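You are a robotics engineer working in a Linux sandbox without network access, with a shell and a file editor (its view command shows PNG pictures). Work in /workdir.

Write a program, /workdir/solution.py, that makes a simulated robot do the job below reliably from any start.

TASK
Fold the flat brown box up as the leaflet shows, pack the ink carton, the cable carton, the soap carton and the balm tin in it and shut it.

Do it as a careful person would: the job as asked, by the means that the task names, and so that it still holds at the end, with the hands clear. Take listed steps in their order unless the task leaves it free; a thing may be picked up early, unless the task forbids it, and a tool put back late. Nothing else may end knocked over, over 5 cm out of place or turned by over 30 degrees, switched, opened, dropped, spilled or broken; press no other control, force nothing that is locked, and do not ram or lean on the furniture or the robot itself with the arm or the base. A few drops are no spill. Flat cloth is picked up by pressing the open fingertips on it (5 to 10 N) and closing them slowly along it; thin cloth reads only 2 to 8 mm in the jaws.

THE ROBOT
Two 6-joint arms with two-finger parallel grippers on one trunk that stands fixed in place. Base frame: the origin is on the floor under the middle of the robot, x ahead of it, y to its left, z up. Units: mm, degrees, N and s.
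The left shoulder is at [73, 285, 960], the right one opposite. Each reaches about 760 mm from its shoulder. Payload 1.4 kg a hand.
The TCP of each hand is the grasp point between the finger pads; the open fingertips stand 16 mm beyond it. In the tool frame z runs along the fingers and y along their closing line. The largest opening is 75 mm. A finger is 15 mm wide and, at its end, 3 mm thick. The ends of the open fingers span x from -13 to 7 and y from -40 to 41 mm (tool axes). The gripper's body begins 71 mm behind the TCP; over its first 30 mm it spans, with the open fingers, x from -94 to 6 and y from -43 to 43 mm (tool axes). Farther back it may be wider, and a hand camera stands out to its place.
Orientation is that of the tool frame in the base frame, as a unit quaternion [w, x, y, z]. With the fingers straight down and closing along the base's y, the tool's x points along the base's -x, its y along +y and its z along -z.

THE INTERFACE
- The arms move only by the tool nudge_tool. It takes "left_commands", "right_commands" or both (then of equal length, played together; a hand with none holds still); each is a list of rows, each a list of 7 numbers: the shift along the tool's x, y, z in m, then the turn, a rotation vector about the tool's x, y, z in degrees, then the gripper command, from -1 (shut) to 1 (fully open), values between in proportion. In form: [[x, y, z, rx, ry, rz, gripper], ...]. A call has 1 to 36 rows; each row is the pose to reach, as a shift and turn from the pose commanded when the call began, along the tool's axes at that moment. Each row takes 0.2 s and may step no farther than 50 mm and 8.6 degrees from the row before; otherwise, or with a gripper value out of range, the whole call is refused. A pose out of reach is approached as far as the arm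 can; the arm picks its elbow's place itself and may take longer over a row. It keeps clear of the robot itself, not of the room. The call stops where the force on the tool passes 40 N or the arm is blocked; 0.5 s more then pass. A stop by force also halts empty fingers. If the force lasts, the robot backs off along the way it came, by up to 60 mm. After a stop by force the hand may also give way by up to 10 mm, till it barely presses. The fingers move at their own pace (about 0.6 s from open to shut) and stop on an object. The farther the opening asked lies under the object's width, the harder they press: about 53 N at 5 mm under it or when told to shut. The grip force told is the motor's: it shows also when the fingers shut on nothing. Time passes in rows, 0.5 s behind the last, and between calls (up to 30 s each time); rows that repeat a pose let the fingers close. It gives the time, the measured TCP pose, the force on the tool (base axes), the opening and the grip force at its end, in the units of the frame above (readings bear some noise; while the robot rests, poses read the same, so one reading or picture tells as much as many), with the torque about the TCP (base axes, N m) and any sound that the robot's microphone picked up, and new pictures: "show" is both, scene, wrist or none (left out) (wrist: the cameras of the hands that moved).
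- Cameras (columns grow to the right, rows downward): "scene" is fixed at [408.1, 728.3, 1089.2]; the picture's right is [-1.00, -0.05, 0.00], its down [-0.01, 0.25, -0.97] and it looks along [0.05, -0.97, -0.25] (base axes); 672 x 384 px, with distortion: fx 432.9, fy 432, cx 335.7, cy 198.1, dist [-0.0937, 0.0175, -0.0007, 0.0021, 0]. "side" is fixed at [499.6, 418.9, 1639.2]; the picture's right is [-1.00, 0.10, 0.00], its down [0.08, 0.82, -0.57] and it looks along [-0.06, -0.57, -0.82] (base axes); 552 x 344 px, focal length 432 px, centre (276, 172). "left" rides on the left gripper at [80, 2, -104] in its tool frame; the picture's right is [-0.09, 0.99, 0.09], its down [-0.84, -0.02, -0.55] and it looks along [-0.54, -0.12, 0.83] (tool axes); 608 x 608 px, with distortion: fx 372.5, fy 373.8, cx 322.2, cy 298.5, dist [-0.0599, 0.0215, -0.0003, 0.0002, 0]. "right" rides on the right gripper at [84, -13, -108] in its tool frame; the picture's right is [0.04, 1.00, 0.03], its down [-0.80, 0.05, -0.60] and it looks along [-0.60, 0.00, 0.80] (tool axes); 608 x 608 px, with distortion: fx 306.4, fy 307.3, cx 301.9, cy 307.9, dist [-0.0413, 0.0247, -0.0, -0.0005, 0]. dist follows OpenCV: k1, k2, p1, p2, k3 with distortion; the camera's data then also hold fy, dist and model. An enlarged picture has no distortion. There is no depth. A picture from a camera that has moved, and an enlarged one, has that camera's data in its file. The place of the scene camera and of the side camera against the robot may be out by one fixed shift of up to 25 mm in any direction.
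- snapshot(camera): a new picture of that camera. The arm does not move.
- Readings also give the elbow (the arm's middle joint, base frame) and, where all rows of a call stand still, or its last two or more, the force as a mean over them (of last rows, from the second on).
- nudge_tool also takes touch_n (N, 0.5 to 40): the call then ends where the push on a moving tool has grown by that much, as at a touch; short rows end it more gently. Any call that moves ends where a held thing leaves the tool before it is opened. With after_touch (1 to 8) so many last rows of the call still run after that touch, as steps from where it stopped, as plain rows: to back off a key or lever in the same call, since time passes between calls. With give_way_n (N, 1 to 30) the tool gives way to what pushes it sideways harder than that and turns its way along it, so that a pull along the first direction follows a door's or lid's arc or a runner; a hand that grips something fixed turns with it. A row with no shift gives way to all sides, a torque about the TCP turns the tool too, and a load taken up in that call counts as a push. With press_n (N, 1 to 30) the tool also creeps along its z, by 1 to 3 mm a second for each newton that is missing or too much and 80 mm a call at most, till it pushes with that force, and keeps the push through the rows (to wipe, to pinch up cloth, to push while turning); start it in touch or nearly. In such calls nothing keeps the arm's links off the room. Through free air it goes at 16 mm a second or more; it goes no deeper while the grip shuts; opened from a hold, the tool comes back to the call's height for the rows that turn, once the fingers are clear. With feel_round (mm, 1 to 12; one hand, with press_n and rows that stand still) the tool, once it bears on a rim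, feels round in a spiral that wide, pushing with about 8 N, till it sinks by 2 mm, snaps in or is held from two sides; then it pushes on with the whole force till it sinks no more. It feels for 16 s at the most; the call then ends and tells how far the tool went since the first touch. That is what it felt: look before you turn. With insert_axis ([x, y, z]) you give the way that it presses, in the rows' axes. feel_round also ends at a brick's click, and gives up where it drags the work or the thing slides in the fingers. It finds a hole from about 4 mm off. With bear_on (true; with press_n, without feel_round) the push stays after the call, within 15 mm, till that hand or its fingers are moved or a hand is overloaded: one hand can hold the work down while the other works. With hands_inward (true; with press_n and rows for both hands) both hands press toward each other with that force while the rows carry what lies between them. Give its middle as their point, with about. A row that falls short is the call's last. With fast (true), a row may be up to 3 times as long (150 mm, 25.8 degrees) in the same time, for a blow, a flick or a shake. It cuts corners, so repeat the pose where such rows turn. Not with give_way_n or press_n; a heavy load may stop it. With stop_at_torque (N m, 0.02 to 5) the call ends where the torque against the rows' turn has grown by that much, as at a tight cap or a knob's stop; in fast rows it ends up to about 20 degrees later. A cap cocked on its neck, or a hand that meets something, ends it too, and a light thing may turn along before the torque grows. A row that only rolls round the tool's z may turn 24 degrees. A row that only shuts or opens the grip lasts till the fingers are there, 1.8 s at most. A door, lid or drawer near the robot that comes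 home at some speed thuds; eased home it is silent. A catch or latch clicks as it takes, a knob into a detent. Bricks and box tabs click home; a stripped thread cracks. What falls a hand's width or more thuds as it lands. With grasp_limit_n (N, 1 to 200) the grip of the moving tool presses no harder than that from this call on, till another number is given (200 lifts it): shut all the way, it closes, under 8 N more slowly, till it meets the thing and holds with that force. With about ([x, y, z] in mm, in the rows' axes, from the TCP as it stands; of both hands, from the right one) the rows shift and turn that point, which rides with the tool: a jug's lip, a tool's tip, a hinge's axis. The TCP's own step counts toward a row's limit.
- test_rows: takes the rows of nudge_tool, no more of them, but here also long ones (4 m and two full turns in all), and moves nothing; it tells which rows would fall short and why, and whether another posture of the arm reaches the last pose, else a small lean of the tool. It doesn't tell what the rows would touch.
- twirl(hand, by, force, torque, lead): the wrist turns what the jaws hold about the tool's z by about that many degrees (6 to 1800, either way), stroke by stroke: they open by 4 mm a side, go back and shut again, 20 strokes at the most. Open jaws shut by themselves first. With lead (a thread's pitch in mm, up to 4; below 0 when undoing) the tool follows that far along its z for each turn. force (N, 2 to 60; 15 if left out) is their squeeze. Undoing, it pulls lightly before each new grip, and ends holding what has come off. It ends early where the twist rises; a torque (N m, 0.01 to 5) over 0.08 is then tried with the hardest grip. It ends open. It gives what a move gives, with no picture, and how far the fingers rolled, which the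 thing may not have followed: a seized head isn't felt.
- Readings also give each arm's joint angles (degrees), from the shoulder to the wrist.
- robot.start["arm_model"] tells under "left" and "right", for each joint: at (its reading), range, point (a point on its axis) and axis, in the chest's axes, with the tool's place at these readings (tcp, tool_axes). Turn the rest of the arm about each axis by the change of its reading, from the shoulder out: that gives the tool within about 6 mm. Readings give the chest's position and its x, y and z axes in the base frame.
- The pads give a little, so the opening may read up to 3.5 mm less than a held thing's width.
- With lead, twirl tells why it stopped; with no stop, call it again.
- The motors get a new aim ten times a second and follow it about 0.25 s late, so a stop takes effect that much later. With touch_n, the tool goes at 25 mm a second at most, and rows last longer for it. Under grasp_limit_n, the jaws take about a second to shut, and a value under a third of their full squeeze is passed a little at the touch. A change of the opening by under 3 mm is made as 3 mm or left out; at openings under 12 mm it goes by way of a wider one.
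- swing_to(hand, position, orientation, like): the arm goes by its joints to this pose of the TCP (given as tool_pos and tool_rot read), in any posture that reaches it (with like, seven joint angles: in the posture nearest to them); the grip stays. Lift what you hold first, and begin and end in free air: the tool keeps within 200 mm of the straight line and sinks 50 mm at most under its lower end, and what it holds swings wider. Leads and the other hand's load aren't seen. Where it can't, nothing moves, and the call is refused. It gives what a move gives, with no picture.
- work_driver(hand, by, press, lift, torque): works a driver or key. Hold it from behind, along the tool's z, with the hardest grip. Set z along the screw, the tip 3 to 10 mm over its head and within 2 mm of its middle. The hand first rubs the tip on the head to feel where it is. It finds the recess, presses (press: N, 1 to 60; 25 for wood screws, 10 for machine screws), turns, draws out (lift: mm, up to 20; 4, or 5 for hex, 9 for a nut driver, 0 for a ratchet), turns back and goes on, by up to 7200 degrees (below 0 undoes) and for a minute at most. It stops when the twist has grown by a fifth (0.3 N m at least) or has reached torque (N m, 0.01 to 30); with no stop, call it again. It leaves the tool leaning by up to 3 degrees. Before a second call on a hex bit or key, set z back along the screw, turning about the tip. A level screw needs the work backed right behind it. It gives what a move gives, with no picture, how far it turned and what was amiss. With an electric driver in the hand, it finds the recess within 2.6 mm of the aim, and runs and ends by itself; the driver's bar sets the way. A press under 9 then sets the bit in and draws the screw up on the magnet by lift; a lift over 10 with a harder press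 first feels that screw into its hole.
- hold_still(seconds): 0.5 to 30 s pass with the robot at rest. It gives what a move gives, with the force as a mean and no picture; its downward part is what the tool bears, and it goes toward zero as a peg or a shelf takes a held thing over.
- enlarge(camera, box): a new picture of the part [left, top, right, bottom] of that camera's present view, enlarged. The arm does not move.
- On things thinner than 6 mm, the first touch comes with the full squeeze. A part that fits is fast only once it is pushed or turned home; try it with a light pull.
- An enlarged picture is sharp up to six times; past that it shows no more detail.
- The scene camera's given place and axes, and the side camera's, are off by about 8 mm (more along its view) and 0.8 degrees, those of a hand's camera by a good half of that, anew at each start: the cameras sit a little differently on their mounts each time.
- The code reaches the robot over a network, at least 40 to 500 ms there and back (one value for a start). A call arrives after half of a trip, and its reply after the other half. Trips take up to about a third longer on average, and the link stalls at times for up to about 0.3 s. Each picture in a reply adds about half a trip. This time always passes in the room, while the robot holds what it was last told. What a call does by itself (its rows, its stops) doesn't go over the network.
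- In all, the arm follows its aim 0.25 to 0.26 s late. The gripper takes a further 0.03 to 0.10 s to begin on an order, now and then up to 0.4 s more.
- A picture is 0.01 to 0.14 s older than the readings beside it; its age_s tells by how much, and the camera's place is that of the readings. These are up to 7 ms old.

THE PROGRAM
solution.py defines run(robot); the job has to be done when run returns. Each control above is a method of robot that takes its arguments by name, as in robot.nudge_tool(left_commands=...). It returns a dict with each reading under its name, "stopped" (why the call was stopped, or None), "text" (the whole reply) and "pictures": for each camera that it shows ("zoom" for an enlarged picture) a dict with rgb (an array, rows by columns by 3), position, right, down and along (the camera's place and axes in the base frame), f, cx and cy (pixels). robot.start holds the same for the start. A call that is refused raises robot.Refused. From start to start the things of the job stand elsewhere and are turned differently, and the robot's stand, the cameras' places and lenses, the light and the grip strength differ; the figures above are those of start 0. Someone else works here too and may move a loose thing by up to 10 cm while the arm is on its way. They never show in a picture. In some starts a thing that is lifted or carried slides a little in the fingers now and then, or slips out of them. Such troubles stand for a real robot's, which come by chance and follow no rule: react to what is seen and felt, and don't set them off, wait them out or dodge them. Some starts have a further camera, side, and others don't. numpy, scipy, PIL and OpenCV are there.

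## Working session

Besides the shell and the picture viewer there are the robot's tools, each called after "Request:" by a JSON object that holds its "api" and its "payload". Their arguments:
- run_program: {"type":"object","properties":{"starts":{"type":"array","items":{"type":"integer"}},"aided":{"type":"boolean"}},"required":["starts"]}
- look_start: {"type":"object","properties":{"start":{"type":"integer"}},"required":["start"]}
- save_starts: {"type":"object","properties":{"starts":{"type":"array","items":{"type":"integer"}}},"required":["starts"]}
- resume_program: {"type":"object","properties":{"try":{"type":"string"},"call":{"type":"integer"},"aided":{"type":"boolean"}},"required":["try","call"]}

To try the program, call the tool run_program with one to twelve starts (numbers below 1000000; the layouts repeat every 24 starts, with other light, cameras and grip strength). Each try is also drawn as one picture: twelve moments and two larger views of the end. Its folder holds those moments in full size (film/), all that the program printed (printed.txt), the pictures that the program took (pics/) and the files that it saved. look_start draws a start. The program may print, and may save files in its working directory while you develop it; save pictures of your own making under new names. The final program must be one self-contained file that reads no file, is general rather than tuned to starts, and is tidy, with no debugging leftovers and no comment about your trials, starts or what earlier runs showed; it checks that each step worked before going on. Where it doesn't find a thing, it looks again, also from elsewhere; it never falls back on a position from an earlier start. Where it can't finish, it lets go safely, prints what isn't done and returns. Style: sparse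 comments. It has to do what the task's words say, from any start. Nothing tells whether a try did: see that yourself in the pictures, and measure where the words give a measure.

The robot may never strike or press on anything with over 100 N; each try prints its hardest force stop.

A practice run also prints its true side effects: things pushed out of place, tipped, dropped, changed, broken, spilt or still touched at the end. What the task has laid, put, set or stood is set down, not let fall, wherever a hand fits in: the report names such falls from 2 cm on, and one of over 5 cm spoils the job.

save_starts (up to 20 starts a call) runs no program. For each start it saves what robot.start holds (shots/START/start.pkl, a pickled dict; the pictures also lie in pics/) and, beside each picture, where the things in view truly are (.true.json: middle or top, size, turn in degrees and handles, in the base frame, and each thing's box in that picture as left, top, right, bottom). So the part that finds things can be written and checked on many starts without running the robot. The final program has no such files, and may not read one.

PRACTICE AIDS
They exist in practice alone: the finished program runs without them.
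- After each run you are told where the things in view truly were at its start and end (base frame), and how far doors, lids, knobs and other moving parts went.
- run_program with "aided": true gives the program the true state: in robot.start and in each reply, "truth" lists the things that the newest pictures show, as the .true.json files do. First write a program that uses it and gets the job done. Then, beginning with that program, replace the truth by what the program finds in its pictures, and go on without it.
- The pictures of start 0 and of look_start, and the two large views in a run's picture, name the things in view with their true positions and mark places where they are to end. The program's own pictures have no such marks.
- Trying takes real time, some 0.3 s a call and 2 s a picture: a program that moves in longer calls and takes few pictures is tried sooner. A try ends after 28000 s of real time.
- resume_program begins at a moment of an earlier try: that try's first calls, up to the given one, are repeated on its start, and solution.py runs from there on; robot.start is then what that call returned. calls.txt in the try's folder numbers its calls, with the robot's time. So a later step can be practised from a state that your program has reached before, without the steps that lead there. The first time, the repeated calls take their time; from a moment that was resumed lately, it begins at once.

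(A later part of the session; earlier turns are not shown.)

```bash
cd /workdir; cat src/a_math.py src/b_arm.py
```

```text
"""Folds a flat mailer box, packs four small goods into it and shuts it."""
import contextlib
import functools
import itertools
import re

import cv2
import numpy as np
from scipy.ndimage import gaussian_filter1d, map_coordinates
from scipy.optimize import least_squares
from scipy.spatial.transform import Rotation


class Failed(Exception):
    """A step did not work and cannot be put right."""


class Missed(Failed):
    """A step did not work, and can be tried again."""


# ---------------------------------------------------------------- geometry

X, Y, Z = np.eye(3)
norm = np.linalg.norm


def vec(*values):
    return np.array(values, float)


def unit(v):
    return np.asarray(v, float) / norm(v)


def sin(degrees):
    return np.sin(np.radians(degrees))


def cos(degrees):
    return np.cos(np.radians(degrees))


def atan(y, x):
    return np.degrees(np.arctan2(y, x))


def wrap(degrees, period=360):
    return (degrees + period / 2) % period - period / 2


def turn(rotation_vector):
    return cv2.Rodrigues(np.radians(np.asarray(rotation_vector, float)))[0]


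def turn_vector(R):
    return np.degrees(Rotation.from_matrix(R).as_rotvec())


def aim(fingers, closing):
    """Tool axes with z along `fingers` and y as near to `closing` as can be."""
    z = unit(fingers)
    y = unit(closing - z * (z @ closing))
    return np.c_[np.cross(y, z), y, z]


def block(xs, ys, zs):
    return np.array(list(itertools.product(xs, ys, zs)), float)


# ---------------------------------------------------------------- arms

LOW = vec(-148, -88, 2, -88, 2, -118)
HIGH = vec(173, 118, 175, 88, 178, 118)
STIFFNESS = vec(320, 340, 340, 10, 10, 10)
STICTION = vec(0.08, 0.33, 0.2, 0.7, 0.45, 0.6)
PLAY = vec(0.14, 0.06, 0, 0, 0.04, 0.07)
TCP = vec(44, 0, 166.3)
TIP = vec(0, 0, 16)
OPEN = 75.0
PLATFORM_X, PLATFORM_Z = 160, 845


def links(side, q):
    """Origin and axes of each link; the last is the TCP's."""
    p, R = vec(60, -300 * side, 960), turn(Z * side * q[0])
    out = [(p, R)]
    for shift, angle in (((20, 0, 0), q[1]), ((0, 0, 264), q[2]), ((-60, 0, 245), q[3])):
        p, R = p + R @ shift, R @ turn(Y * angle)
        out.append((p, R))
    p, R = p + R[:, 2] * 74, R @ turn(X * side * (q[4] - 90))
    out.append((p, R))
    R = R @ turn(Z * side * q[5])
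    return out + [(p + R @ TCP, R)]


def solve(side, p, R):
    """Joint angles for a TCP pose, or None where it is too far."""
    wrist = p - R @ TCP - (60, -300 * side, 960)
    heading = atan(wrist[1], wrist[0])
    M = turn(-Z * heading) @ R
    lean = np.degrees(np.arcsin(np.clip(-M[1, 2], -1, 1)))
    pitch = atan(M[0, 2], M[2, 2]) % 360
    r, z = norm(wrist[:2]) - 20 - 74 * sin(pitch), wrist[2] - 74 * cos(pitch)
    fore = np.hypot(245, 60)
    c = (r * r + z * z - 264 ** 2 - fore ** 2) / (2 * 264 * fore)
    if abs(c) > 1:
        return None
    bend = np.degrees(np.arccos(c))
    shoulder = atan(r, z) - atan(fore * sin(bend), 264 + fore * cos(bend))
    elbow = bend + atan(60, 245)
    return vec(side * heading, shoulder, elbow, pitch - shoulder - elbow, 90 + side * lean,
               side * atan(M[1, 0], M[1, 1]))


def tip_jacobian(side, q):
    frames = links(side, q)
    tip = frames[5][0] + frames[5][1] @ TIP
    axes = [R[:, k] * s for (_, R), k, s in zip(frames, (2, 1, 1, 1, 0, 2), (side, 1, 1, 1, side, side))]
    points = [p for p, _ in frames[:5]] + [frames[4][0]]
    return np.cross(axes, tip - np.array(points)).T / 1000


class Pose:
    """Where the fingertips are to be, how wide open, and the force they are to push with."""

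    def __init__(self, p, R, gap=0.0, push=(0, 0, 0)):
        self.p, self.R, self.gap, self.push = vec(*p), R, gap, vec(*push)

    def but(self, shift=0, **changes):
        return Pose(**{**vars(self), "p": self.p + shift, **changes})

    def towards(self, other, t):
        return Pose(self.p + (other.p - self.p) * t, self.R @ turn(turn_vector(self.R.T @ other.R) * t),
                    self.gap + (other.gap - self.gap) * t, self.push + (other.push - self.push) * t)


def hand_parts(pose):
    """Fingers, body, motor and camera as convex sets of points."""
    g = pose.gap / 2
    finger = np.vstack([block((-6, 6), (g, g + 2.5), [0]), block((-50, 6), (g, g + 16), [-47]),
                        block((-95, 6), (g, g + 24), (-68, -78))])
    wide = max(42, g + 24)
    parts = [finger, finger * (1, -1, 1), block((-95, 6), (-wide, wide), (-78, -102)),
             block((-76, -12), (-32, 32), (-102, -215)), block((-12, 102), (-22, 22), (-115, -150))]
    return [pose.p + part @ pose.R.T for part in parts]


HAND = np.vstack(hand_parts(Pose(TIP, np.eye(3), 50)) + [block((-76, -12), (-32, 32), (-130, -160, -190))])


class Arm:
    def __init__(self, name, side):
        self.name, self.side = name, side
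        self.offsets, self.base, self.mount = np.zeros(6), np.zeros(3), np.zeros(6)
        self.lead, self.slack = np.zeros(6), np.zeros(6)
        self.gains = np.ones(3)
        self.q = self.goal = self.commanded = None
        self.adrift = False

    def read(self, reply):
        w, x, y, z = reply[self.name + "_tool_rot"]
        self.reading = vec(*reply[self.name + "_tool_pos"]), Rotation.from_quat([x, y, z, w]).as_matrix()
        q = np.delete(reply[self.name + "_joint angles"], 2)
        finer = solve(self.side, *self.reading)
        if finer is not None and abs(finer - q).max() < 1:
            q = finer
        if self.q is not None:
            self.slack = np.clip(self.slack + self.q - q, -PLAY, PLAY)
        self.q = q
        self.gap = reply[self.name + "_finger_gap"]
        self.force = vec(*reply[self.name + "_wrist_force"])

    def pose_at(self, q, gap=0.0):
        p, R = links(self.side, q + self.offsets)[5]
        return Pose(p + R @ TIP + self.base, R, gap)

    @property
    def now(self):
        return self.pose_at(self.q + self.slack, self.gap)

    @property
    def astray(self):
        return self.now.p - self.goal.p

    @property
    def load(self):
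        """The force that the fingertips exert, from how far the joints trail their command."""
        lag = solve(self.side, *self.commanded) - self.q - self.lead
        give = np.degrees(tip_jacobian(self.side, self.q) / STIFFNESS)
        return np.linalg.lstsq((give / (STICTION + 0.1)).T, lag / (STICTION + 0.1), rcond=None)[0]

    def joints(self, pose):
        q = solve(self.side, pose.p - pose.R @ TIP - self.base, pose.R)
        return None if q is None else q - self.offsets

    def margin(self, pose):
        """Room left to the nearest joint limit, to a stretched elbow and to the robot's platform."""
        q = self.joints(pose)
        if q is None:
            return -99
        p, R = links(self.side, q)[5]
        x, _, z = (p + HAND @ R.T).T
        return min((q - LOW).min(), (HIGH - q).min(), (q[2] - 22) / 2, np.maximum(x - PLATFORM_X, z - PLATFORM_Z).min())

    def between(self, a, b, t):
        """The pose at which each joint has turned that part of its way from a to b."""
        first, last = self.joints(a), self.joints(b)
        if first is None or last is None:
            raise Missed(f"the {self.name} hand cannot reach {np.round(b.p)}")
        return self.pose_at(first + t * (last - first), a.towards(b, t).gap)

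    def stretch(self, pose, rise=0):
        """`pose`, with the fingers pointed away from the shoulder as far as it takes to get there."""
        across = unit(np.cross(pose.p - (60, -300 * self.side, 0), Z))
        tilted = [pose.but(R=turn(across * pitch) @ pose.R) for pitch in range(0, 56, 5)]
        return max(tilted, key=lambda p: min(6, self.margin(p), self.margin(p.but(rise * Z))))

    def command_for(self, pose, before):
        """The TCP pose to ask for, so that the soft joints end at `pose` with its push."""
        q = self.joints(pose)
        self.lead = np.clip(self.lead + 1.5 * (q - self.joints(before)), -STICTION, STICTION)
        load = np.degrees(tip_jacobian(self.side, q).T @ pose.push / STIFFNESS)
        return links(self.side, np.clip(q + self.lead + load, LOW + 0.7, HIGH - 0.7))[5]

    def rows(self, poses):
        p0, R0 = self.commanded
        out = []
        for pose in poses:
            last, step = Pose(*self.commanded), Pose(*self.command_for(pose, self.goal))
            step = last.towards(step, 1 / max(1, norm(step.p - last.p) / 48, norm(turn_vector(last.R.T @ step.R)) / 8))
            self.commanded = p, R = step.p, step.R
            self.goal = pose
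            grip = np.clip(pose.gap / OPEN * 2 - 1, -1, 1)
            out.append([float(v) for v in (*R0.T @ (p - p0) / 1000, *turn_vector(R0.T @ R), grip)])
        return out

    def resync(self, reading):
        self.commanded = reading
        self.goal = self.pose_at(self.q, self.goal.gap if self.goal else self.gap)
        self.lead = np.zeros(6)


class Body:
    """Both arms, moved through fingertip poses."""

    def __init__(self, robot):
        self.robot, self.clicks = robot, 0
        self.arms = self.left, self.right = Arm("left", -1), Arm("right", 1)
        self.take(robot.start)
        for arm in self.arms:
            arm.resync(arm.reading)

    def take(self, reply):
        self.reply = reply
        self.clicks += reply["text"].count("click")
        for arm in self.arms:
            arm.read(reply)

    def move(self, paths, speed=150, ease=True, rest=0, carrying=False, **options):
        """Takes each arm through its poses in step."""
        paths = {arm: [path] if isinstance(path, Pose) else list(path) for arm, path in paths.items()}
        legs = max(map(len, paths.values()))
        paths = {arm: [arm.goal] + path + path[-1:] * (legs - len(path)) for arm, path in paths.items()}
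        lengths = [max(self.row_count(path[i], path[i + 1], speed) for path in paths.values()) for i in range(legs)]
        marks = np.r_[0, np.cumsum(lengths)]
        tail = [t for t in (0.9, 0.35, 0.08) if ease and t < marks[-1] - 0.2] + [0]
        ticks = np.linspace(0, marks[-1] - tail[0], int(np.ceil(marks[-1] - tail[0])) + 1)[1:]
        ticks = np.interp(np.r_[ticks, marks[-1] - vec(*tail[1:], *[0] * rest)], marks, range(legs + 1))
        rows = {}
        for arm, path in paths.items():
            rows[arm] = [path[i].towards(path[i + 1], t - i) for t in ticks for i in [min(int(t), legs - 1)]]
            if min(map(arm.margin, rows[arm])) < min(0.5, arm.margin(arm.goal) - 1):
                raise Missed(f"the {arm.name} hand cannot reach {np.round(min(rows[arm], key=arm.margin).p)}")
        self.play(rows, carrying, options)

    def play(self, rows, carrying, options):
        """Sends the rows. Card that gives way in the jaws stops a call, which slackens both arms; then both go on."""
        stops = 0
        while any(rows.values()):
            still = {arm: arm.reading for arm in self.arms if all(norm(pose.p - arm.goal.p) < 1 for pose in rows.get(arm, []))}
            self.take(self.robot.nudge_tool(**{arm.name + "_commands": arm.rows(rows[arm][:36]) for arm in rows}, **options))
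            stop = self.reply["stopped"] or "".join(re.findall(r"\w+ hand out of reach", self.reply["text"]))
            if not stop:
                rows = {arm: poses[36:] for arm, poses in rows.items()}
                continue
            done, count, stops = int(re.search(r"\d+|$", stop)[0] or 1) - 1, max(map(len, rows.values())), stops + 1
            rows = {arm: rows.get(arm, [arm.goal] * count)[done:] for arm in self.arms}
            for arm in self.arms:
                if self.reply["stopped"] or arm.name in stop:
                    arm.resync(still.get(arm, arm.reading))
                    arm.adrift = True
            if carrying or stops > 4 or "left the tool" not in stop:
                raise Missed(stop)

    def anchor(self, arm):
        """After a stop the commanded pose is only roughly known; a swing in free air makes it exact again."""
        if arm.adrift:
            p, R = arm.commanded
            x, y, z, w = Rotation.from_matrix(R).as_quat().tolist()
            with contextlib.suppress(self.robot.Refused):
                self.take(self.robot.swing_to(hand=arm.name, position=p.tolist(), orientation=[w, x, y, z],
                                              like=np.insert(arm.q, 2, 0).tolist()))
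                arm.adrift = False

    @staticmethod
    def row_count(a, b, speed):
        swing = norm(turn_vector(a.R.T @ b.R)) / min(6.5, 2 + speed / 20) + norm(b.push - a.push) / 3
        return max(norm(b.p - a.p) / (0.2 * speed), swing, abs(b.gap - a.gap) / min(25, 0.4 * speed), 1e-3)

    def travel(self, goals, **options):
        """Goes to each goal by turning the joints evenly."""
        for arm in goals:
            self.anchor(arm)
        self.move({arm: [arm.between(arm.goal, goal, t / 8) for t in range(1, 9)] for arm, goal in goals.items()}, 200, **options)

    def other(self, arm):
        return self.arms[arm.side < 0]

    def look(self, *arms):
        return [View(self.robot.snapshot(camera=arm.name)["pictures"][arm.name], arm, self.other(arm)) for arm in arms]

    def grip(self, arm, force):
        arm.goal = arm.goal.but(gap=0.0)
        self.move({arm: arm.goal}, grasp_limit_n=force)
        return arm.gap
```

```bash
cd /workdir; cat src/d_fold.py
```

```text
# ---------------------------------------------------------------- folding

ACROSS = aim(-Z, -X)
TABLE_GUESS = 740
FLEX = 6.0
REST = 0.57
HEM = 13
# Fingertip x, distance from the middle, z, then heading, pitch and lean of the hand.
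LOOKOUTS = [(300, 300, 950, 0, -10, 0), (410, 280, 930, 0, 0, 0), (430, 110, 870, -30, 0, 15),
            (330, 190, 870, -40, -30, 40), (280, 170, 950, 35, 0, 0), (290, 160, 910, 130, -35, -40),
            (420, 160, 860, 120, 20, 10), (340, 150, 880, 30, -10, 10)]
OVERVIEW = (330, 190, 900, -40, -30, 40)


def hand(side, heading=0, lean=0, pitch=0):
    """Fingers down and closing across the box; then the camera turned, and the top tipped, to the arm's side and the front."""
    return turn((pitch, lean * side, 0)) @ turn(Z * heading * side) @ ACROSS


class Flap:
    """Poses for working a panel with the outer finger of an open hand."""

    def __init__(self, box, arm, crease, out, width, R, lift):
        self.box, self.arm, self.crease, self.out, self.width, self.R = box, arm, vec(*crease, 0), out, width, R
        self.lift, self.level = lift, 0

    def finger(self, x, z, inward=0, up=0, lean=8, gap=50):
        return self.box.at(self.crease + x * self.out + (z + self.level) * Z, turn(np.cross(Z, self.out) * lean) @ self.R,
                           gap, up * Z - inward * self.out, self.R.T @ self.out * gap / 2 - X * np.clip(40 * self.R[2, 0], -5, 5))

    def at_edge(self, a, along, lower=0, lean=8):
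        return self.finger(self.width * cos(a), self.width * sin(a) - lower,
                           self.lift * (along * cos(a) + sin(a)), self.lift * (cos(a) - along * sin(a)), lean)

    def on_face(self, a, effort=1.2, inset=12):
        r, force = self.width - inset, effort * self.lift
        return self.finger(r * cos(a) + 1.5 * sin(a), r * sin(a) + 1.5 * (1 - cos(a)), force * sin(a), force * cos(a), 25)


class Folder:
    def __init__(self, body):
        self.body, self.move, self.other = body, body.move, body.other
        self.box, self.table, self.rounds = None, None, []
        self.loose = [("side", -1), ("side", 1), "front", "top"]

    def above(self, arm, pose):
        """A pose over `pose` from which the arm can travel."""
        rise, home = max(0, 900 - pose.p[2]), unit((60, -300 * arm.side, pose.p[2]) - pose.p)
        return max((pose.but(rise * Z + back * home, push=(0, 0, 0)) for back in (0, 30, 60, 90, -40)),
                   key=lambda over: min(arm.margin(over), 5))

    def rise(self, *arms):
        low = {arm: self.above(arm, arm.goal) for arm in arms if arm.goal.p[2] < 855}
        if low:
            self.move(low)

    def look_from(self, lookouts, shift=0):
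        views = []
        self.rise(*self.body.arms)
        for x, y, z, heading, pitch, lean in lookouts:
            self.body.travel({arm: Pose(vec(x, -y * arm.side, z) + shift, turn(Z * heading * arm.side) @ turn(-Y * pitch) @
                                        turn(X * lean * arm.side) @ aim(-Z, Y)) for arm in self.body.arms}, rest=1)
            views += self.body.look(*self.body.arms)
        return views

    def survey(self):
        """Finds the blank and calibrates both arms on it."""
        views, earlier = self.look_from(LOOKOUTS), self.rounds
        if self.box:
            guesses = [self.box]
        else:
            for arm in self.body.arms:
                balance(arm, [view for view in views if view.arm is arm], TABLE_GUESS)
            best, *others = guess_box(views, Box((0, 0, TABLE_GUESS)), range(-180, 180, 3))
            guesses = best, next(box for box in others if box.R[:, 0] @ best.R[:, 0] < 0)
        fits = max((sight_blank(views, guess, (45, 28, 14, 7, 3)) for guess in guesses),
                   key=lambda fits: sum(fit.found.sum() for _, fit in fits))
        for radii in ((25, 12, 6, 3), (8, 4, 3), None):
            if len(fits) < 3:
                raise Failed("the flat box was not found")
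            self.rounds = earlier + [[Sighting(*fit) for fit in fits]]
            self.box = calibrate(self.body.arms, self.rounds)
            for view in views:
                view.locate()
            fits = radii and sight_blank(views, self.box, radii)
        return views

    def locate(self, *creases):
        """Looks where the box lies now and how its panels stand; those of `creases` may be far from what is expected."""
        def fit(box):
            spread = Box((25, 25, 0, 0, 0, 10, *np.where(box.state[6:] == 0, 1, 8)))
            box = fit_box(views, box, spread, (30, 14, 7, 3))
            for name in creases * 2:
                box, spread[name] = scan_crease(views, box, name), 8
            return fit_box(views, box, spread, (10, 5, 3))

        views = self.look_from([OVERVIEW], np.clip(self.box.p - (400, 0, 0), (-30, -60, 0), (40, 60, 0)))
        shapes = [self.box] + [self.box.folded(back=42, lid=min(37, self.box["lid"]))] * int(self.box["back"] > 60)
        box = max(map(fit, shapes), key=lambda box: box.support)
        for more in ([], LOOKOUTS[:2]):
            if box.support < 0.65:
                views += self.look_from(more)
                guesses = [guess_box(views, shape, shape.state[5] + np.arange(-48, 49, 4))[0] for shape in shapes]
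                box = max(box, *map(fit, guesses), key=lambda box: box.support)
        if box.support < 0.45:
            raise Failed("the box was not found again")
        box.state[6:] *= abs(box.state[6:]) > 5
        self.box = box
        return views

    def retreat(self):
        """Stops pushing, lets go, draws the fingers back and lifts both hands."""
        arms = self.body.arms
        self.move({arm: arm.now for arm in arms}, 80)
        self.move({arm: arm.goal.but(gap=min(OPEN, arm.gap + 20 * (arm.gap > 1))) for arm in arms}, rest=1)
        clear = {arm: arm.goal.but(-45 * arm.goal.R[:, 2]) for arm in arms}
        self.move({arm: clear[arm] if arm.margin(clear[arm]) > 2 else arm.goal for arm in arms}, 80, grasp_limit_n=200)
        self.rise(*arms)

    def attempt(self, step, *details, tries=4):
        for left in reversed(range(tries)):
            try:
                return step(*details)
            except Missed:
                if not left:
                    raise
                self.retreat()
                self.locate(*self.loose)

    def hop(self, goals, height=75, **options):
        """Up, over and down to each goal."""
        paths = {}
        for arm, goal in goals.items():
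            a, b = (pose.but(Z * max(0, self.box.p[2] + height - pose.p[2]), push=(0, 0, 0)) for pose in (arm.goal, goal))
            paths[arm] = [a, a.towards(b, 0.5).but(R=arm.between(a, b, 0.5).R), b, goal]
        self.move(paths, **options)

    def touch(self, arm, pose):
        """Sets the hand down on what lies at about `pose`; gives how much higher it was met."""
        for depth in (6, 10, 14):
            self.move({arm: pose.but(-depth * Z)}, 30)
            if arm.load[2] < -5:
                break
        return arm.now.p[2] - arm.load[2] / FLEX - pose.p[2]

    def pin(self, arm, x, y, R, force=22):
        pose = self.box.at((x * arm.side, y, CARD), R)
        self.hop({arm: pose.but(9 * Z)})
        self.move({arm: [pose, pose.but(push=-force * Z)]}, 40)

    def aside(self, arm):
        return self.box.at((190 * arm.side, 0, 90), turn(Y * 15 * arm.side) @ ACROSS)

    def drag(self, target):
        """Slides the blank towards `target` under the fingertips of both hands, set wide apart so that it turns with them."""
        box, table, swing = self.box, self.table, wrap(target.state[5] - self.box.state[5])
        part = 1 / np.ceil(abs(swing) / 45 + 1e-6)
        steps = [box.towards(target, t) for t in np.linspace(0, part, 5)]
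        card = cv2.erode(closed(table.fill(*box.outlines()), 8), disc(26))
        paths = {}
        for arm in self.body.arms:
            R, options = turn(X * 20 * arm.side) @ aim(-Z, Y), []
            wish = box.towards(target, part / 2)
            wish = wish.R.T @ (vec(420, wish.p[1] - 135 * arm.side, wish.p[2]) - wish.p)
            for spot in grid((-130, 131), (-160, 271), CARD, 10).reshape(-1, 3):
                points = np.array([step.p + step.R @ spot for step in steps])
                if card[table.index(points[0])] and table.inset(points).min() > 10:
                    options.append((norm(spot - wish), points))
            if not options:
                raise Failed("the flat box cannot be slid")
            points = min(options, key=lambda option: option[0])[1]
            R = max((arm.stretch(Pose(p, R), 80).R for p in points), key=lambda R: R[2, 2])
            pulls = [np.zeros(3)] + [3 * (b - a) / (norm(b - a) + 0.5) for a, b in zip(points, points[1:])]
            paths[arm] = [Pose(p - Z, R, 0, pull - 5 * Z) for p, pull in zip(points, pulls)]
        self.rise(*paths)
        self.body.travel({arm: path[0].but(50 * Z, push=(0, 0, 0)) for arm, path in paths.items()})
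        self.move({arm: path[0].but(8 * Z, push=(0, 0, 0)) for arm, path in paths.items()})
        self.move(paths, 60)
        self.move({arm: [arm.now, arm.now.but(50 * Z)] for arm in paths})
        self.box = steps[-1]
        self.locate()

    def prise(self, flap):
        """Lifts a flat panel by friction on its edge, till it stays off the table; the other hand is holding the card."""
        arm, holder, width = flap.arm, self.other(flap.arm), flap.width
        flap.level = max(-4, self.touch(arm, flap.finger(width + 8, 0)))
        self.move({arm: [flap.finger(width + 7, 0, 0, -4), flap.finger(width, 0, 3, -5), flap.finger(width, 0, 3.6 * flap.lift, -5)],
                   holder: holder.goal.but(push=holder.goal.push + 1.8 * flap.lift * self.box.R @ flap.out)}, 40)
        self.move({arm: [flap.at_edge(a, 3.6) for a in (10, 20, 35)]}, 60, rest=5)
        if norm(arm.astray) > 25:
            raise Missed("the finger slipped off the card's edge")
        self.move({arm: [flap.at_edge(28, 0).but(push=(0, 0, 0)), flap.finger(width + 10, 0.3 * width)]}, 80)

    def raise_up(self, flap):
        """Pushes a prised panel up till the finger lies against its face."""
        arm, width = flap.arm, flap.width
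        low = max(2, 0.22 * width - 10)
        self.move({arm: flap.finger(width + 10, low, lean=10)}, 80)
        self.move({arm: [flap.finger(0.97 * width, low, 2.7 * flap.lift, lean=12), flap.at_edge(30, 2.1, 8, 16),
                         flap.at_edge(45, 1.2, 8, 22), flap.on_face(65)]}, 60, ease=False)

    def fold_side(self, arm):
        s = arm.side
        flap = Flap(self.box, arm, (96.5 * s, 0), X * s, 50, ACROSS, 3.3)
        self.hop({arm: flap.finger(flap.width + 9, 10)})
        self.pin(self.other(arm), 25, 0, hand(-s, lean=22))
        if self.box["side", s] < 10:
            self.prise(flap)
        self.raise_up(flap)
        self.move({arm: [flap.on_face(a) for a in np.linspace(85, 165, 4)]}, 60, rest=15)
        self.move({arm: [flap.on_face(110, 0), flap.on_face(80, 0), flap.on_face(60, 0, 0)]}, 80)
        self.box["side", s], self.box["ear", s, -1], self.box["ear", s, 1] = 88, -33, -33
        self.locate(("side", s))
        if self.box["side", s] < 80:
            raise Missed("a side does not stay up")

    def on_ear(self, arm, end, angle, gap=0.0, z=30, box=None, spin=0):
        s = arm.side
        out = vec(-s * sin(angle), end * cos(angle), 0)
        R = np.c_[-out, np.cross(Z, out), -Z] @ turn(-Y * 8) @ turn(Z * spin)
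        return (box or self.box).at(vec(96.5 * s, 63.3 * end, z) + (44 if spin else 26) * out, R, gap)

    def pinch(self, arm, force, least=1, most=5):
        """Shuts the jaws on card of about the expected thickness."""
        if not least < self.body.grip(arm, force) < most:
            raise Missed("the jaws did not get the card")

    def twist_ear(self, arm, end, start, **how):
        pose = functools.partial(self.on_ear, arm, end, **how)
        top = max(a for a in range(120, 159, 2) if a == 120 or arm.margin(pose(a)) > 1)
        self.pinch(arm, 25)
        self.move({arm: [pose(a) for a in np.linspace(start, top, 9)]}, rest=15)
        self.move({arm: [pose(a) for a in np.linspace(top, 90, 5)]})
        self.move({arm: [pose(90, 25), pose(90, 25, 70)]}, 80, grasp_limit_n=200)
        self.box["ear", arm.side, end] = REST * top

    def fold_ear(self, arm, end):
        """One finger sweeps the ear in from where it is splayed; then the jaws turn it well past square, in two grips if need be."""
        s, pose = arm.side, functools.partial(self.on_ear, arm, end)
        self.pin(self.other(arm), *((42, -28, hand(-s, 0, 27, 12)) if end > 0 else (25, 0, hand(-s, 10, 20, -12))), 15)
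        if self.box["ear", s, end] < 60:
            outside = pose(35).p + self.box.R @ (31 * s, -15 * end, 6)
            start = next((a for a in range(35, 55, 2) if arm.margin(pose(a).but(p=outside)) > 1.5), 55)
            self.hop({arm: pose(start, OPEN).but(p=outside)})
            if arm.astray[2] > 6:
                raise Missed("a finger came down on the card's edge")
            self.move({arm: [pose(start, 32).but(self.box.R @ (11 * s, -4 * end, 6)), pose(start, 8)]}, 60)
            self.twist_ear(arm, end, start)
        if self.box["ear", s, end] < 88:
            self.hop({arm: pose(96, 45, spin=180)})
            self.twist_ear(arm, end, 96, spin=180)
        self.hop({arm: self.aside(arm)})
        self.locate()

    def tip_forward(self, arm):
        """Tips the tray forward by a back ear, so that the table folds the front wall up."""
        def pose(tip, down=0):
            return self.on_ear(arm, 1, 88, 0, 25, self.box.tipped(tip)).but(push=-down * Z)

        self.hop({arm: pose(0).but(gap=40), self.other(arm): self.aside(self.other(arm))})
        self.pinch(arm, 50)
        most = max(tip for tip in range(50, 69, 3) if tip == 50 or arm.margin(pose(tip)) > 4)
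        self.move({arm: [pose(tip, 4) for tip in np.linspace(0, most, 5)]}, 60, rest=10)
        self.move({arm: [pose(tip) for tip in np.linspace(most, 0, 5)]}, 60)
        self.move({arm: [pose(0).but(gap=25), pose(0).but(50 * Z, gap=25)]}, 80, grasp_limit_n=200)
        self.box["front"] = 28
        self.locate("front")
        if self.box["front"] < 17:
            raise Missed("the front wall does not stay off the table")

    def raise_front(self, arm):
        s = arm.side
        flap = Flap(self.box, arm, (54 * s, -66.5), -Y, 104.4, hand(s, 90, 20), 2.4)
        _, y, z = self.box.spot("inner", 0, -174)
        entries = [flap.finger(-y - 58, z - 18, lean=lean) for lean in (20, 15, 10, 5)]
        self.hop({arm: max(entries, key=lambda pose: min(arm.margin(pose), 5))}, 130)
        self.pin(self.other(arm), 45, 33, hand(-s, 70, 22), 26)
        self.move({arm: [flap.finger(-y - 73, z - 18, 3.5, lean=22), flap.at_edge(50, 1.2, 14, 25), flap.on_face(65)]}, 60, ease=False)
        over = [flap.finger(2 - 38 * sin(a), 52 + 38 * cos(a), max(1, 4.5 * cos(a)), -6 * sin(a), 25) for a in (25, 50, 80, 110)]
        self.move({arm: [flap.on_face(90), *over]}, 60, rest=10)
        self.move({arm: [flap.finger(-25, 70, lean=20), flap.finger(15, 85), flap.finger(50, 112)]}, 80)
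        self.box = self.box.folded(front=48, top=54, inner=13)
        self.locate("front", "top")
        if self.box["front"] < 35 or self.box["top"] + self.box["inner"] < 45:
            raise Missed("the front wall did not bend over")

    def on_front(self, arm, y, z, pitch, gap, forward=0, down=0):
        """Jaws across the front wall, with the outer fingertip at y and z."""
        s = arm.side
        return self.box.at((54 * s, y, z), turn(X * pitch) @ hand(s, 90, 20), gap, (0, forward, -down), (4, s * gap / 2, 0))

    def roll_front(self, arm):
        """The outer finger stands the wall up, and the inner one rolls its other half down over the ears."""
        pose, wide = functools.partial(self.on_front, arm), 14 * (self.box["top"] + self.box["inner"] > 90)
        if self.box["front"] < 80:
            self.hop({arm: pose(-163, 55, 22, 50 + wide)}, 115)
            self.pin(self.other(arm), 45, 33, hand(-arm.side, 70, 22), 26)
            self.move({arm: [pose(-109, 48, 38, 50 + wide, 2.5, 1), pose(-78, 40, 42, 50 + wide, 3.5, 3),
                             pose(-69, 40, 35, 46 + wide, 3.5, 5), pose(-68, 40, 15, 43, 3, 6), pose(-68, 40, 0, 41, 3, 6),
                             pose(-70, 34, -7, 39, 2, 5), pose(-75, 27, -15, 35, 0, 2)]}, 60)
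            self.move({arm: pose(-75, 27, -15, 16)}, 10, rest=3, grasp_limit_n=45)
        else:
            self.hop({arm: pose(-83, 22, 0, 40)})
        self.move({arm: pose(-68, 22, 0, 14)}, 40)
        self.box = self.box.folded(front=90, top=90, inner=90)
        self.lock_front(arm)

    def lock_front(self, arm):
        """Squeezes the wall while the other hand presses on it, so that the tabs drop into their slots."""
        pose, presser = functools.partial(self.on_front, arm), self.other(arm)
        top = self.box.at((45 * presser.side, -58, 54), hand(presser.side, 0, 22))
        self.hop({presser: top.but(12 * Z)})
        for force in (22, 28, 34):
            self.move({presser: [top, top.but(push=-force * Z)]}, 40)
            self.move({arm: pose(-63, 21, 0, 0)}, ease=False, rest=6, grasp_limit_n=50)
            self.move({arm: pose(-70, 22, 0, 15)}, rest=2)
            if self.body.clicks:
                break
        self.move({presser: top.but(push=-32 * Z)}, 40)
        self.move({arm: [pose(-83, 22, 0, 40), pose(-83, 75, 0, 40)]}, grasp_limit_n=200)
        self.move({presser: [top, top.but(25 * Z)]}, 60)
        if not self.body.clicks:
            raise Missed("the front wall's tabs did not click home")

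    def straighten(self, arm, place):
        """Slides the tray back to `place` by a side, if it has strayed."""
        def pose(gap, z=32):
            return self.box.at((96.5 * arm.side, 0, z), hand(arm.side, pitch=15), gap)

        if norm(self.box.p - place.p) > 20 or abs(wrap(self.box.state[5] - place.state[5])) > 6:
            self.hop({arm: pose(50)})
            self.pinch(arm, 40)
            self.box.state[[0, 1, 5]] = place.state[[0, 1, 5]]
            self.move({arm: pose(0)}, 60)
            self.move({arm: [pose(30), pose(30, 75)]}, 80, grasp_limit_n=200)
            self.locate()

    @staticmethod
    def handle(box, arm, gap=0.0, z=30):
        return box.at((55 * arm.side, -63.1, z), hand(arm.side, 90, 40), gap)

    def hold(self, arm, x):
        """Takes the box by its front wall and sets it straight, `x` ahead of the robot."""
        self.hop({arm: self.handle(self.box, arm, 45)})
        self.pinch(arm, 40, 6, 13)
        self.box.state[[0, 1, 5]] = x, np.clip(self.box.p[1], -10, 20), -90
        self.move({arm: self.handle(self.box, arm)}, 60)

    def let_go(self, arm):
        self.move({arm: arm.goal.but(gap=40, push=(0, 0, 0))}, grasp_limit_n=200)
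        self.hop({arm: self.handle(self.box, arm, 40, 75).but(150 * arm.side * self.box.R[:, 0])})

    def raise_lid(self, arm):
        s, holder = arm.side, self.other(arm)

        def under(box, force=2.2, out=0, depth=None):
            R, p = box.frames()["lid"]
            depth = 8 + 30 * max(R[2, 2], 0) if depth is None else depth
            return arm.stretch(Pose(p + R @ ((100 + out) * s, 185, -depth), self.box.R @ hand(s, 0, 52), 0, force * R[:, 2]))

        tipped = self.box.tipped(13)
        self.hop({arm: under(tipped, 0, 70, 0)})
        self.move({holder: self.handle(tipped, holder)}, 60)
        self.move({arm: [under(tipped, 0, 40, 25), under(tipped, 0)]}, 80)
        self.move({arm: under(self.box.folded(back=25)), holder: self.handle(self.box, holder).but(push=-8 * Z)}, 60)
        self.move({arm: [under(self.box.folded(back=a, lid=b)) for a, b in ((45, 10), (60, 15))]}, 80)
        self.move({arm: [under(self.box.folded(back=a, lid=b), 2.2, -15) for a, b in ((75, 22), (90, 30))]}, 80, rest=15)
        self.move({arm: [under(self.box.folded(back=60, lid=15), 0), under(self.box.folded(back=50, lid=10), 0, 70)]}, 80)
        self.box = self.box.folded(back=44, lid=10)

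    @staticmethod
    def on_wing(box, arm, angle, gap=0.0, back=0):
        s = arm.side
        return box.on_lid((s * (92 + 27 * cos(angle)), -27 * sin(angle), 72), turn(-Z * s * angle) @ hand(s, 90, 45),
                          gap, point=back * Z)

    def stand_lid(self, arm):
        """Pulls the lid upright by a wing, and keeps hold of it."""
        wing, upright = ("wing", arm.side), self.box.folded(back=68, lid=22)
        if self.box[wing] > 40:
            self.take_wing(arm)
            self.move({arm: self.on_wing(upright, arm, upright[wing])}, 60)
        else:
            _, y, z = self.box.spot("lid", 0, 224)
            upright[wing] = 4
            last = self.on_wing(upright, arm, 4, 8)
            first = last.but(upright.R @ (0, y - 96, z - 154), gap=OPEN)
            self.hop({arm: first.but(-60 * first.R[:, 2])}, 130)
            self.move({arm: [first, first.towards(last, 0.6).but(gap=60), last]}, 80)
            self.pinch(arm, 50)
        self.box = upright

    def take_wing(self, arm):
        angle = self.box["wing", arm.side]
        self.hop({arm: self.on_wing(self.box, arm, angle, 50, 60)}, 200)
        self.move({arm: [self.on_wing(self.box, arm, angle, gap) for gap in (50, 8)]}, 80)
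        self.pinch(arm, 50)

    def leave_wing(self, arm):
        self.move({arm: [self.on_wing(self.box, arm, self.box["wing", arm.side], 24, back) for back in (0, 55)]}, 80)

    @staticmethod
    def astride(box, arm, x=66, y=-3, gap=HEM, force=0):
        """Jaws round the lid, from its side."""
        return box.on_lid((x * arm.side, y, 64), hand(arm.side, 90, 68), gap, -X * force * arm.side)

    def twist_wing(self, arm):
        for angle, rest in ((112, 12), (62, 0)):
            angles = np.linspace(self.box["wing", arm.side], angle, 10)
            self.move({arm: [self.on_wing(self.box, arm, a) for a in angles]}, rest=rest)
            self.box["wing", arm.side] = angle

    def hem(self, arm, gap):
        """Slides the jaws over the lid and its half-folded wing, and closes them to `gap`."""
        box, holder = self.box, self.other(arm)
        self.move({arm: [self.on_wing(box, arm, 25, 40, 75), self.astride(box, arm, 135, -5, 44)]})
        path = [self.astride(box, arm, *step) for step in ((108, -5, 44), (85, -5, 44, 4.5), (66, -5, 36, 3), (66, -4, 18))]
        self.move({arm: path, holder: [holder.goal.but(push=-pose.push) for pose in path]}, 50)
        self.move({arm: self.astride(box, arm, gap=gap)}, ease=False, rest=15)
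        box["wing", arm.side] = 93

    def fold_flap(self, arm):
        """Turns the flap over till it rests half folded, while the other hand leans the lid back to make room."""
        holder, box = self.other(arm), self.box

        def leaning(angle):
            return box.folded(back=box["back"] - max(0, angle - 56) / 2)

        def pose(angle, gap=0.0, back=14):
            return leaning(angle).on_lid((40 * arm.side, 0, 122), turn(X * angle) @ hand(arm.side, 90, 20), gap, point=back * Z)

        def twist(first, last, **options):
            angles = np.linspace(first, last, 6)
            self.move({arm: map(pose, angles), holder: [self.astride(leaning(angle), holder) for angle in angles]}, **options)

        angle = max(8, box["flap"])
        self.move({holder: self.astride(leaning(angle), holder)}, 80)
        self.hop({arm: pose(angle, 60, 60)}, 230)
        self.move({arm: [pose(angle, 60), pose(angle, 8)]}, 80)
        self.pinch(arm, 50)
        twist(angle, 102, rest=12)
        twist(102, 56)
        self.move({arm: [pose(56, 30), pose(56, 30, 60)]}, 80)
        self.box["flap"] = 56

    def on_ridge(self, arm, lid, flap, inward=0):
        """Open jaws astride the lid's front edge: one fingertip on the lid, the other on the flap."""
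        box = self.box.folded(back=89, lid=lid, flap=flap)
        rear, front = box.spot("lid", 0, 208, 0), box.spot("flap", 0, 265, 0)
        _, y, z = rear - front
        return box.at((rear + front) / 2, turn(X * atan(z, y)) @ hand(arm.side, 90, 30), np.hypot(y, z),
                      (0, inward, -2.3 - inward / 6), 5 * X)

    def on_lid(self, arm, lid, down):
        spot = self.box.folded(back=90, lid=lid).spot("lid", 0, 205, 0)
        return self.box.at(spot, turn(-X * 6) @ hand(arm.side, 90, 30), 50, -down * Z, (5, -25 * arm.side, 0))

    def lower_lid(self, arm):
        """Leads the lid down by its hemmed wing, till the other hand can keep it there."""
        presser = self.other(arm)
        ridge = self.on_ridge(presser, 47, 58)
        over = ridge.but(42 * Z, R=self.on_ridge(presser, 54, 58).R, push=(0, 0, 0))
        self.move({presser: over.but(self.box.R @ (120 * presser.side, 30, 40))})
        for back, lid in ((78, 28), (85, 38), (87, 52)):
            self.box = self.box.folded(back=back, lid=lid)
            self.move({arm: self.astride(self.box, arm)}, 60, ease=lid > 50)
        self.move({presser: over})
        self.move({presser: [ridge, self.on_ridge(presser, 50, 58)]}, 60)
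        self.move({arm: [self.astride(self.box, arm, *step) for step in
                         ((66, -8, 26), (76, -14, 46), (92, -16, 58), (140, -16, 58))]}, 60, grasp_limit_n=200)

    def shut(self, arm):
        """Tucks the flap in, against a finger behind the box, and presses the lid home."""
        stop, inward = self.other(arm), self.box.R[:, 1]
        behind = self.box.at((0, 75, 36), hand(stop.side, 90, 45, -10), point=5 * X)
        self.move({arm: self.on_ridge(arm, 60, 64, 1), stop: behind.but(self.box.R @ (140 * stop.side, 25, 50))}, 80)
        self.move({stop: [behind.but(25 * inward), behind]}, 80)
        for force in (5.4, 6, 6.7, 7.5, 8.5):
            self.move({arm: self.on_ridge(arm, 63, 106, force), stop: behind.but(push=(0.5 - force) * inward)}, 40)
            if (arm.astray - stop.astray) @ inward > 11:
                break
        self.move({arm: self.on_ridge(arm, 69, 106, force)}, 40, ease=False)
        self.move({arm: self.on_ridge(arm, 75, 106, force - 0.5)}, 40)
        self.move({arm: [self.on_ridge(arm, 76, 102, 1), self.on_lid(arm, 78, 3)], stop: behind}, 40)
        for force in (3, 7, 12):
            self.move({arm: self.on_lid(arm, 90, force)}, 40)
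            if arm.astray[2] < 0:
                break
        self.move({arm: arm.goal, stop: behind.but(20 * inward)}, rest=20)
        self.move({arm: self.on_lid(arm, 90, 0).but(20 * Z)}, 40)
        self.box = self.box.folded(back=88, lid=92, flap=80)
```

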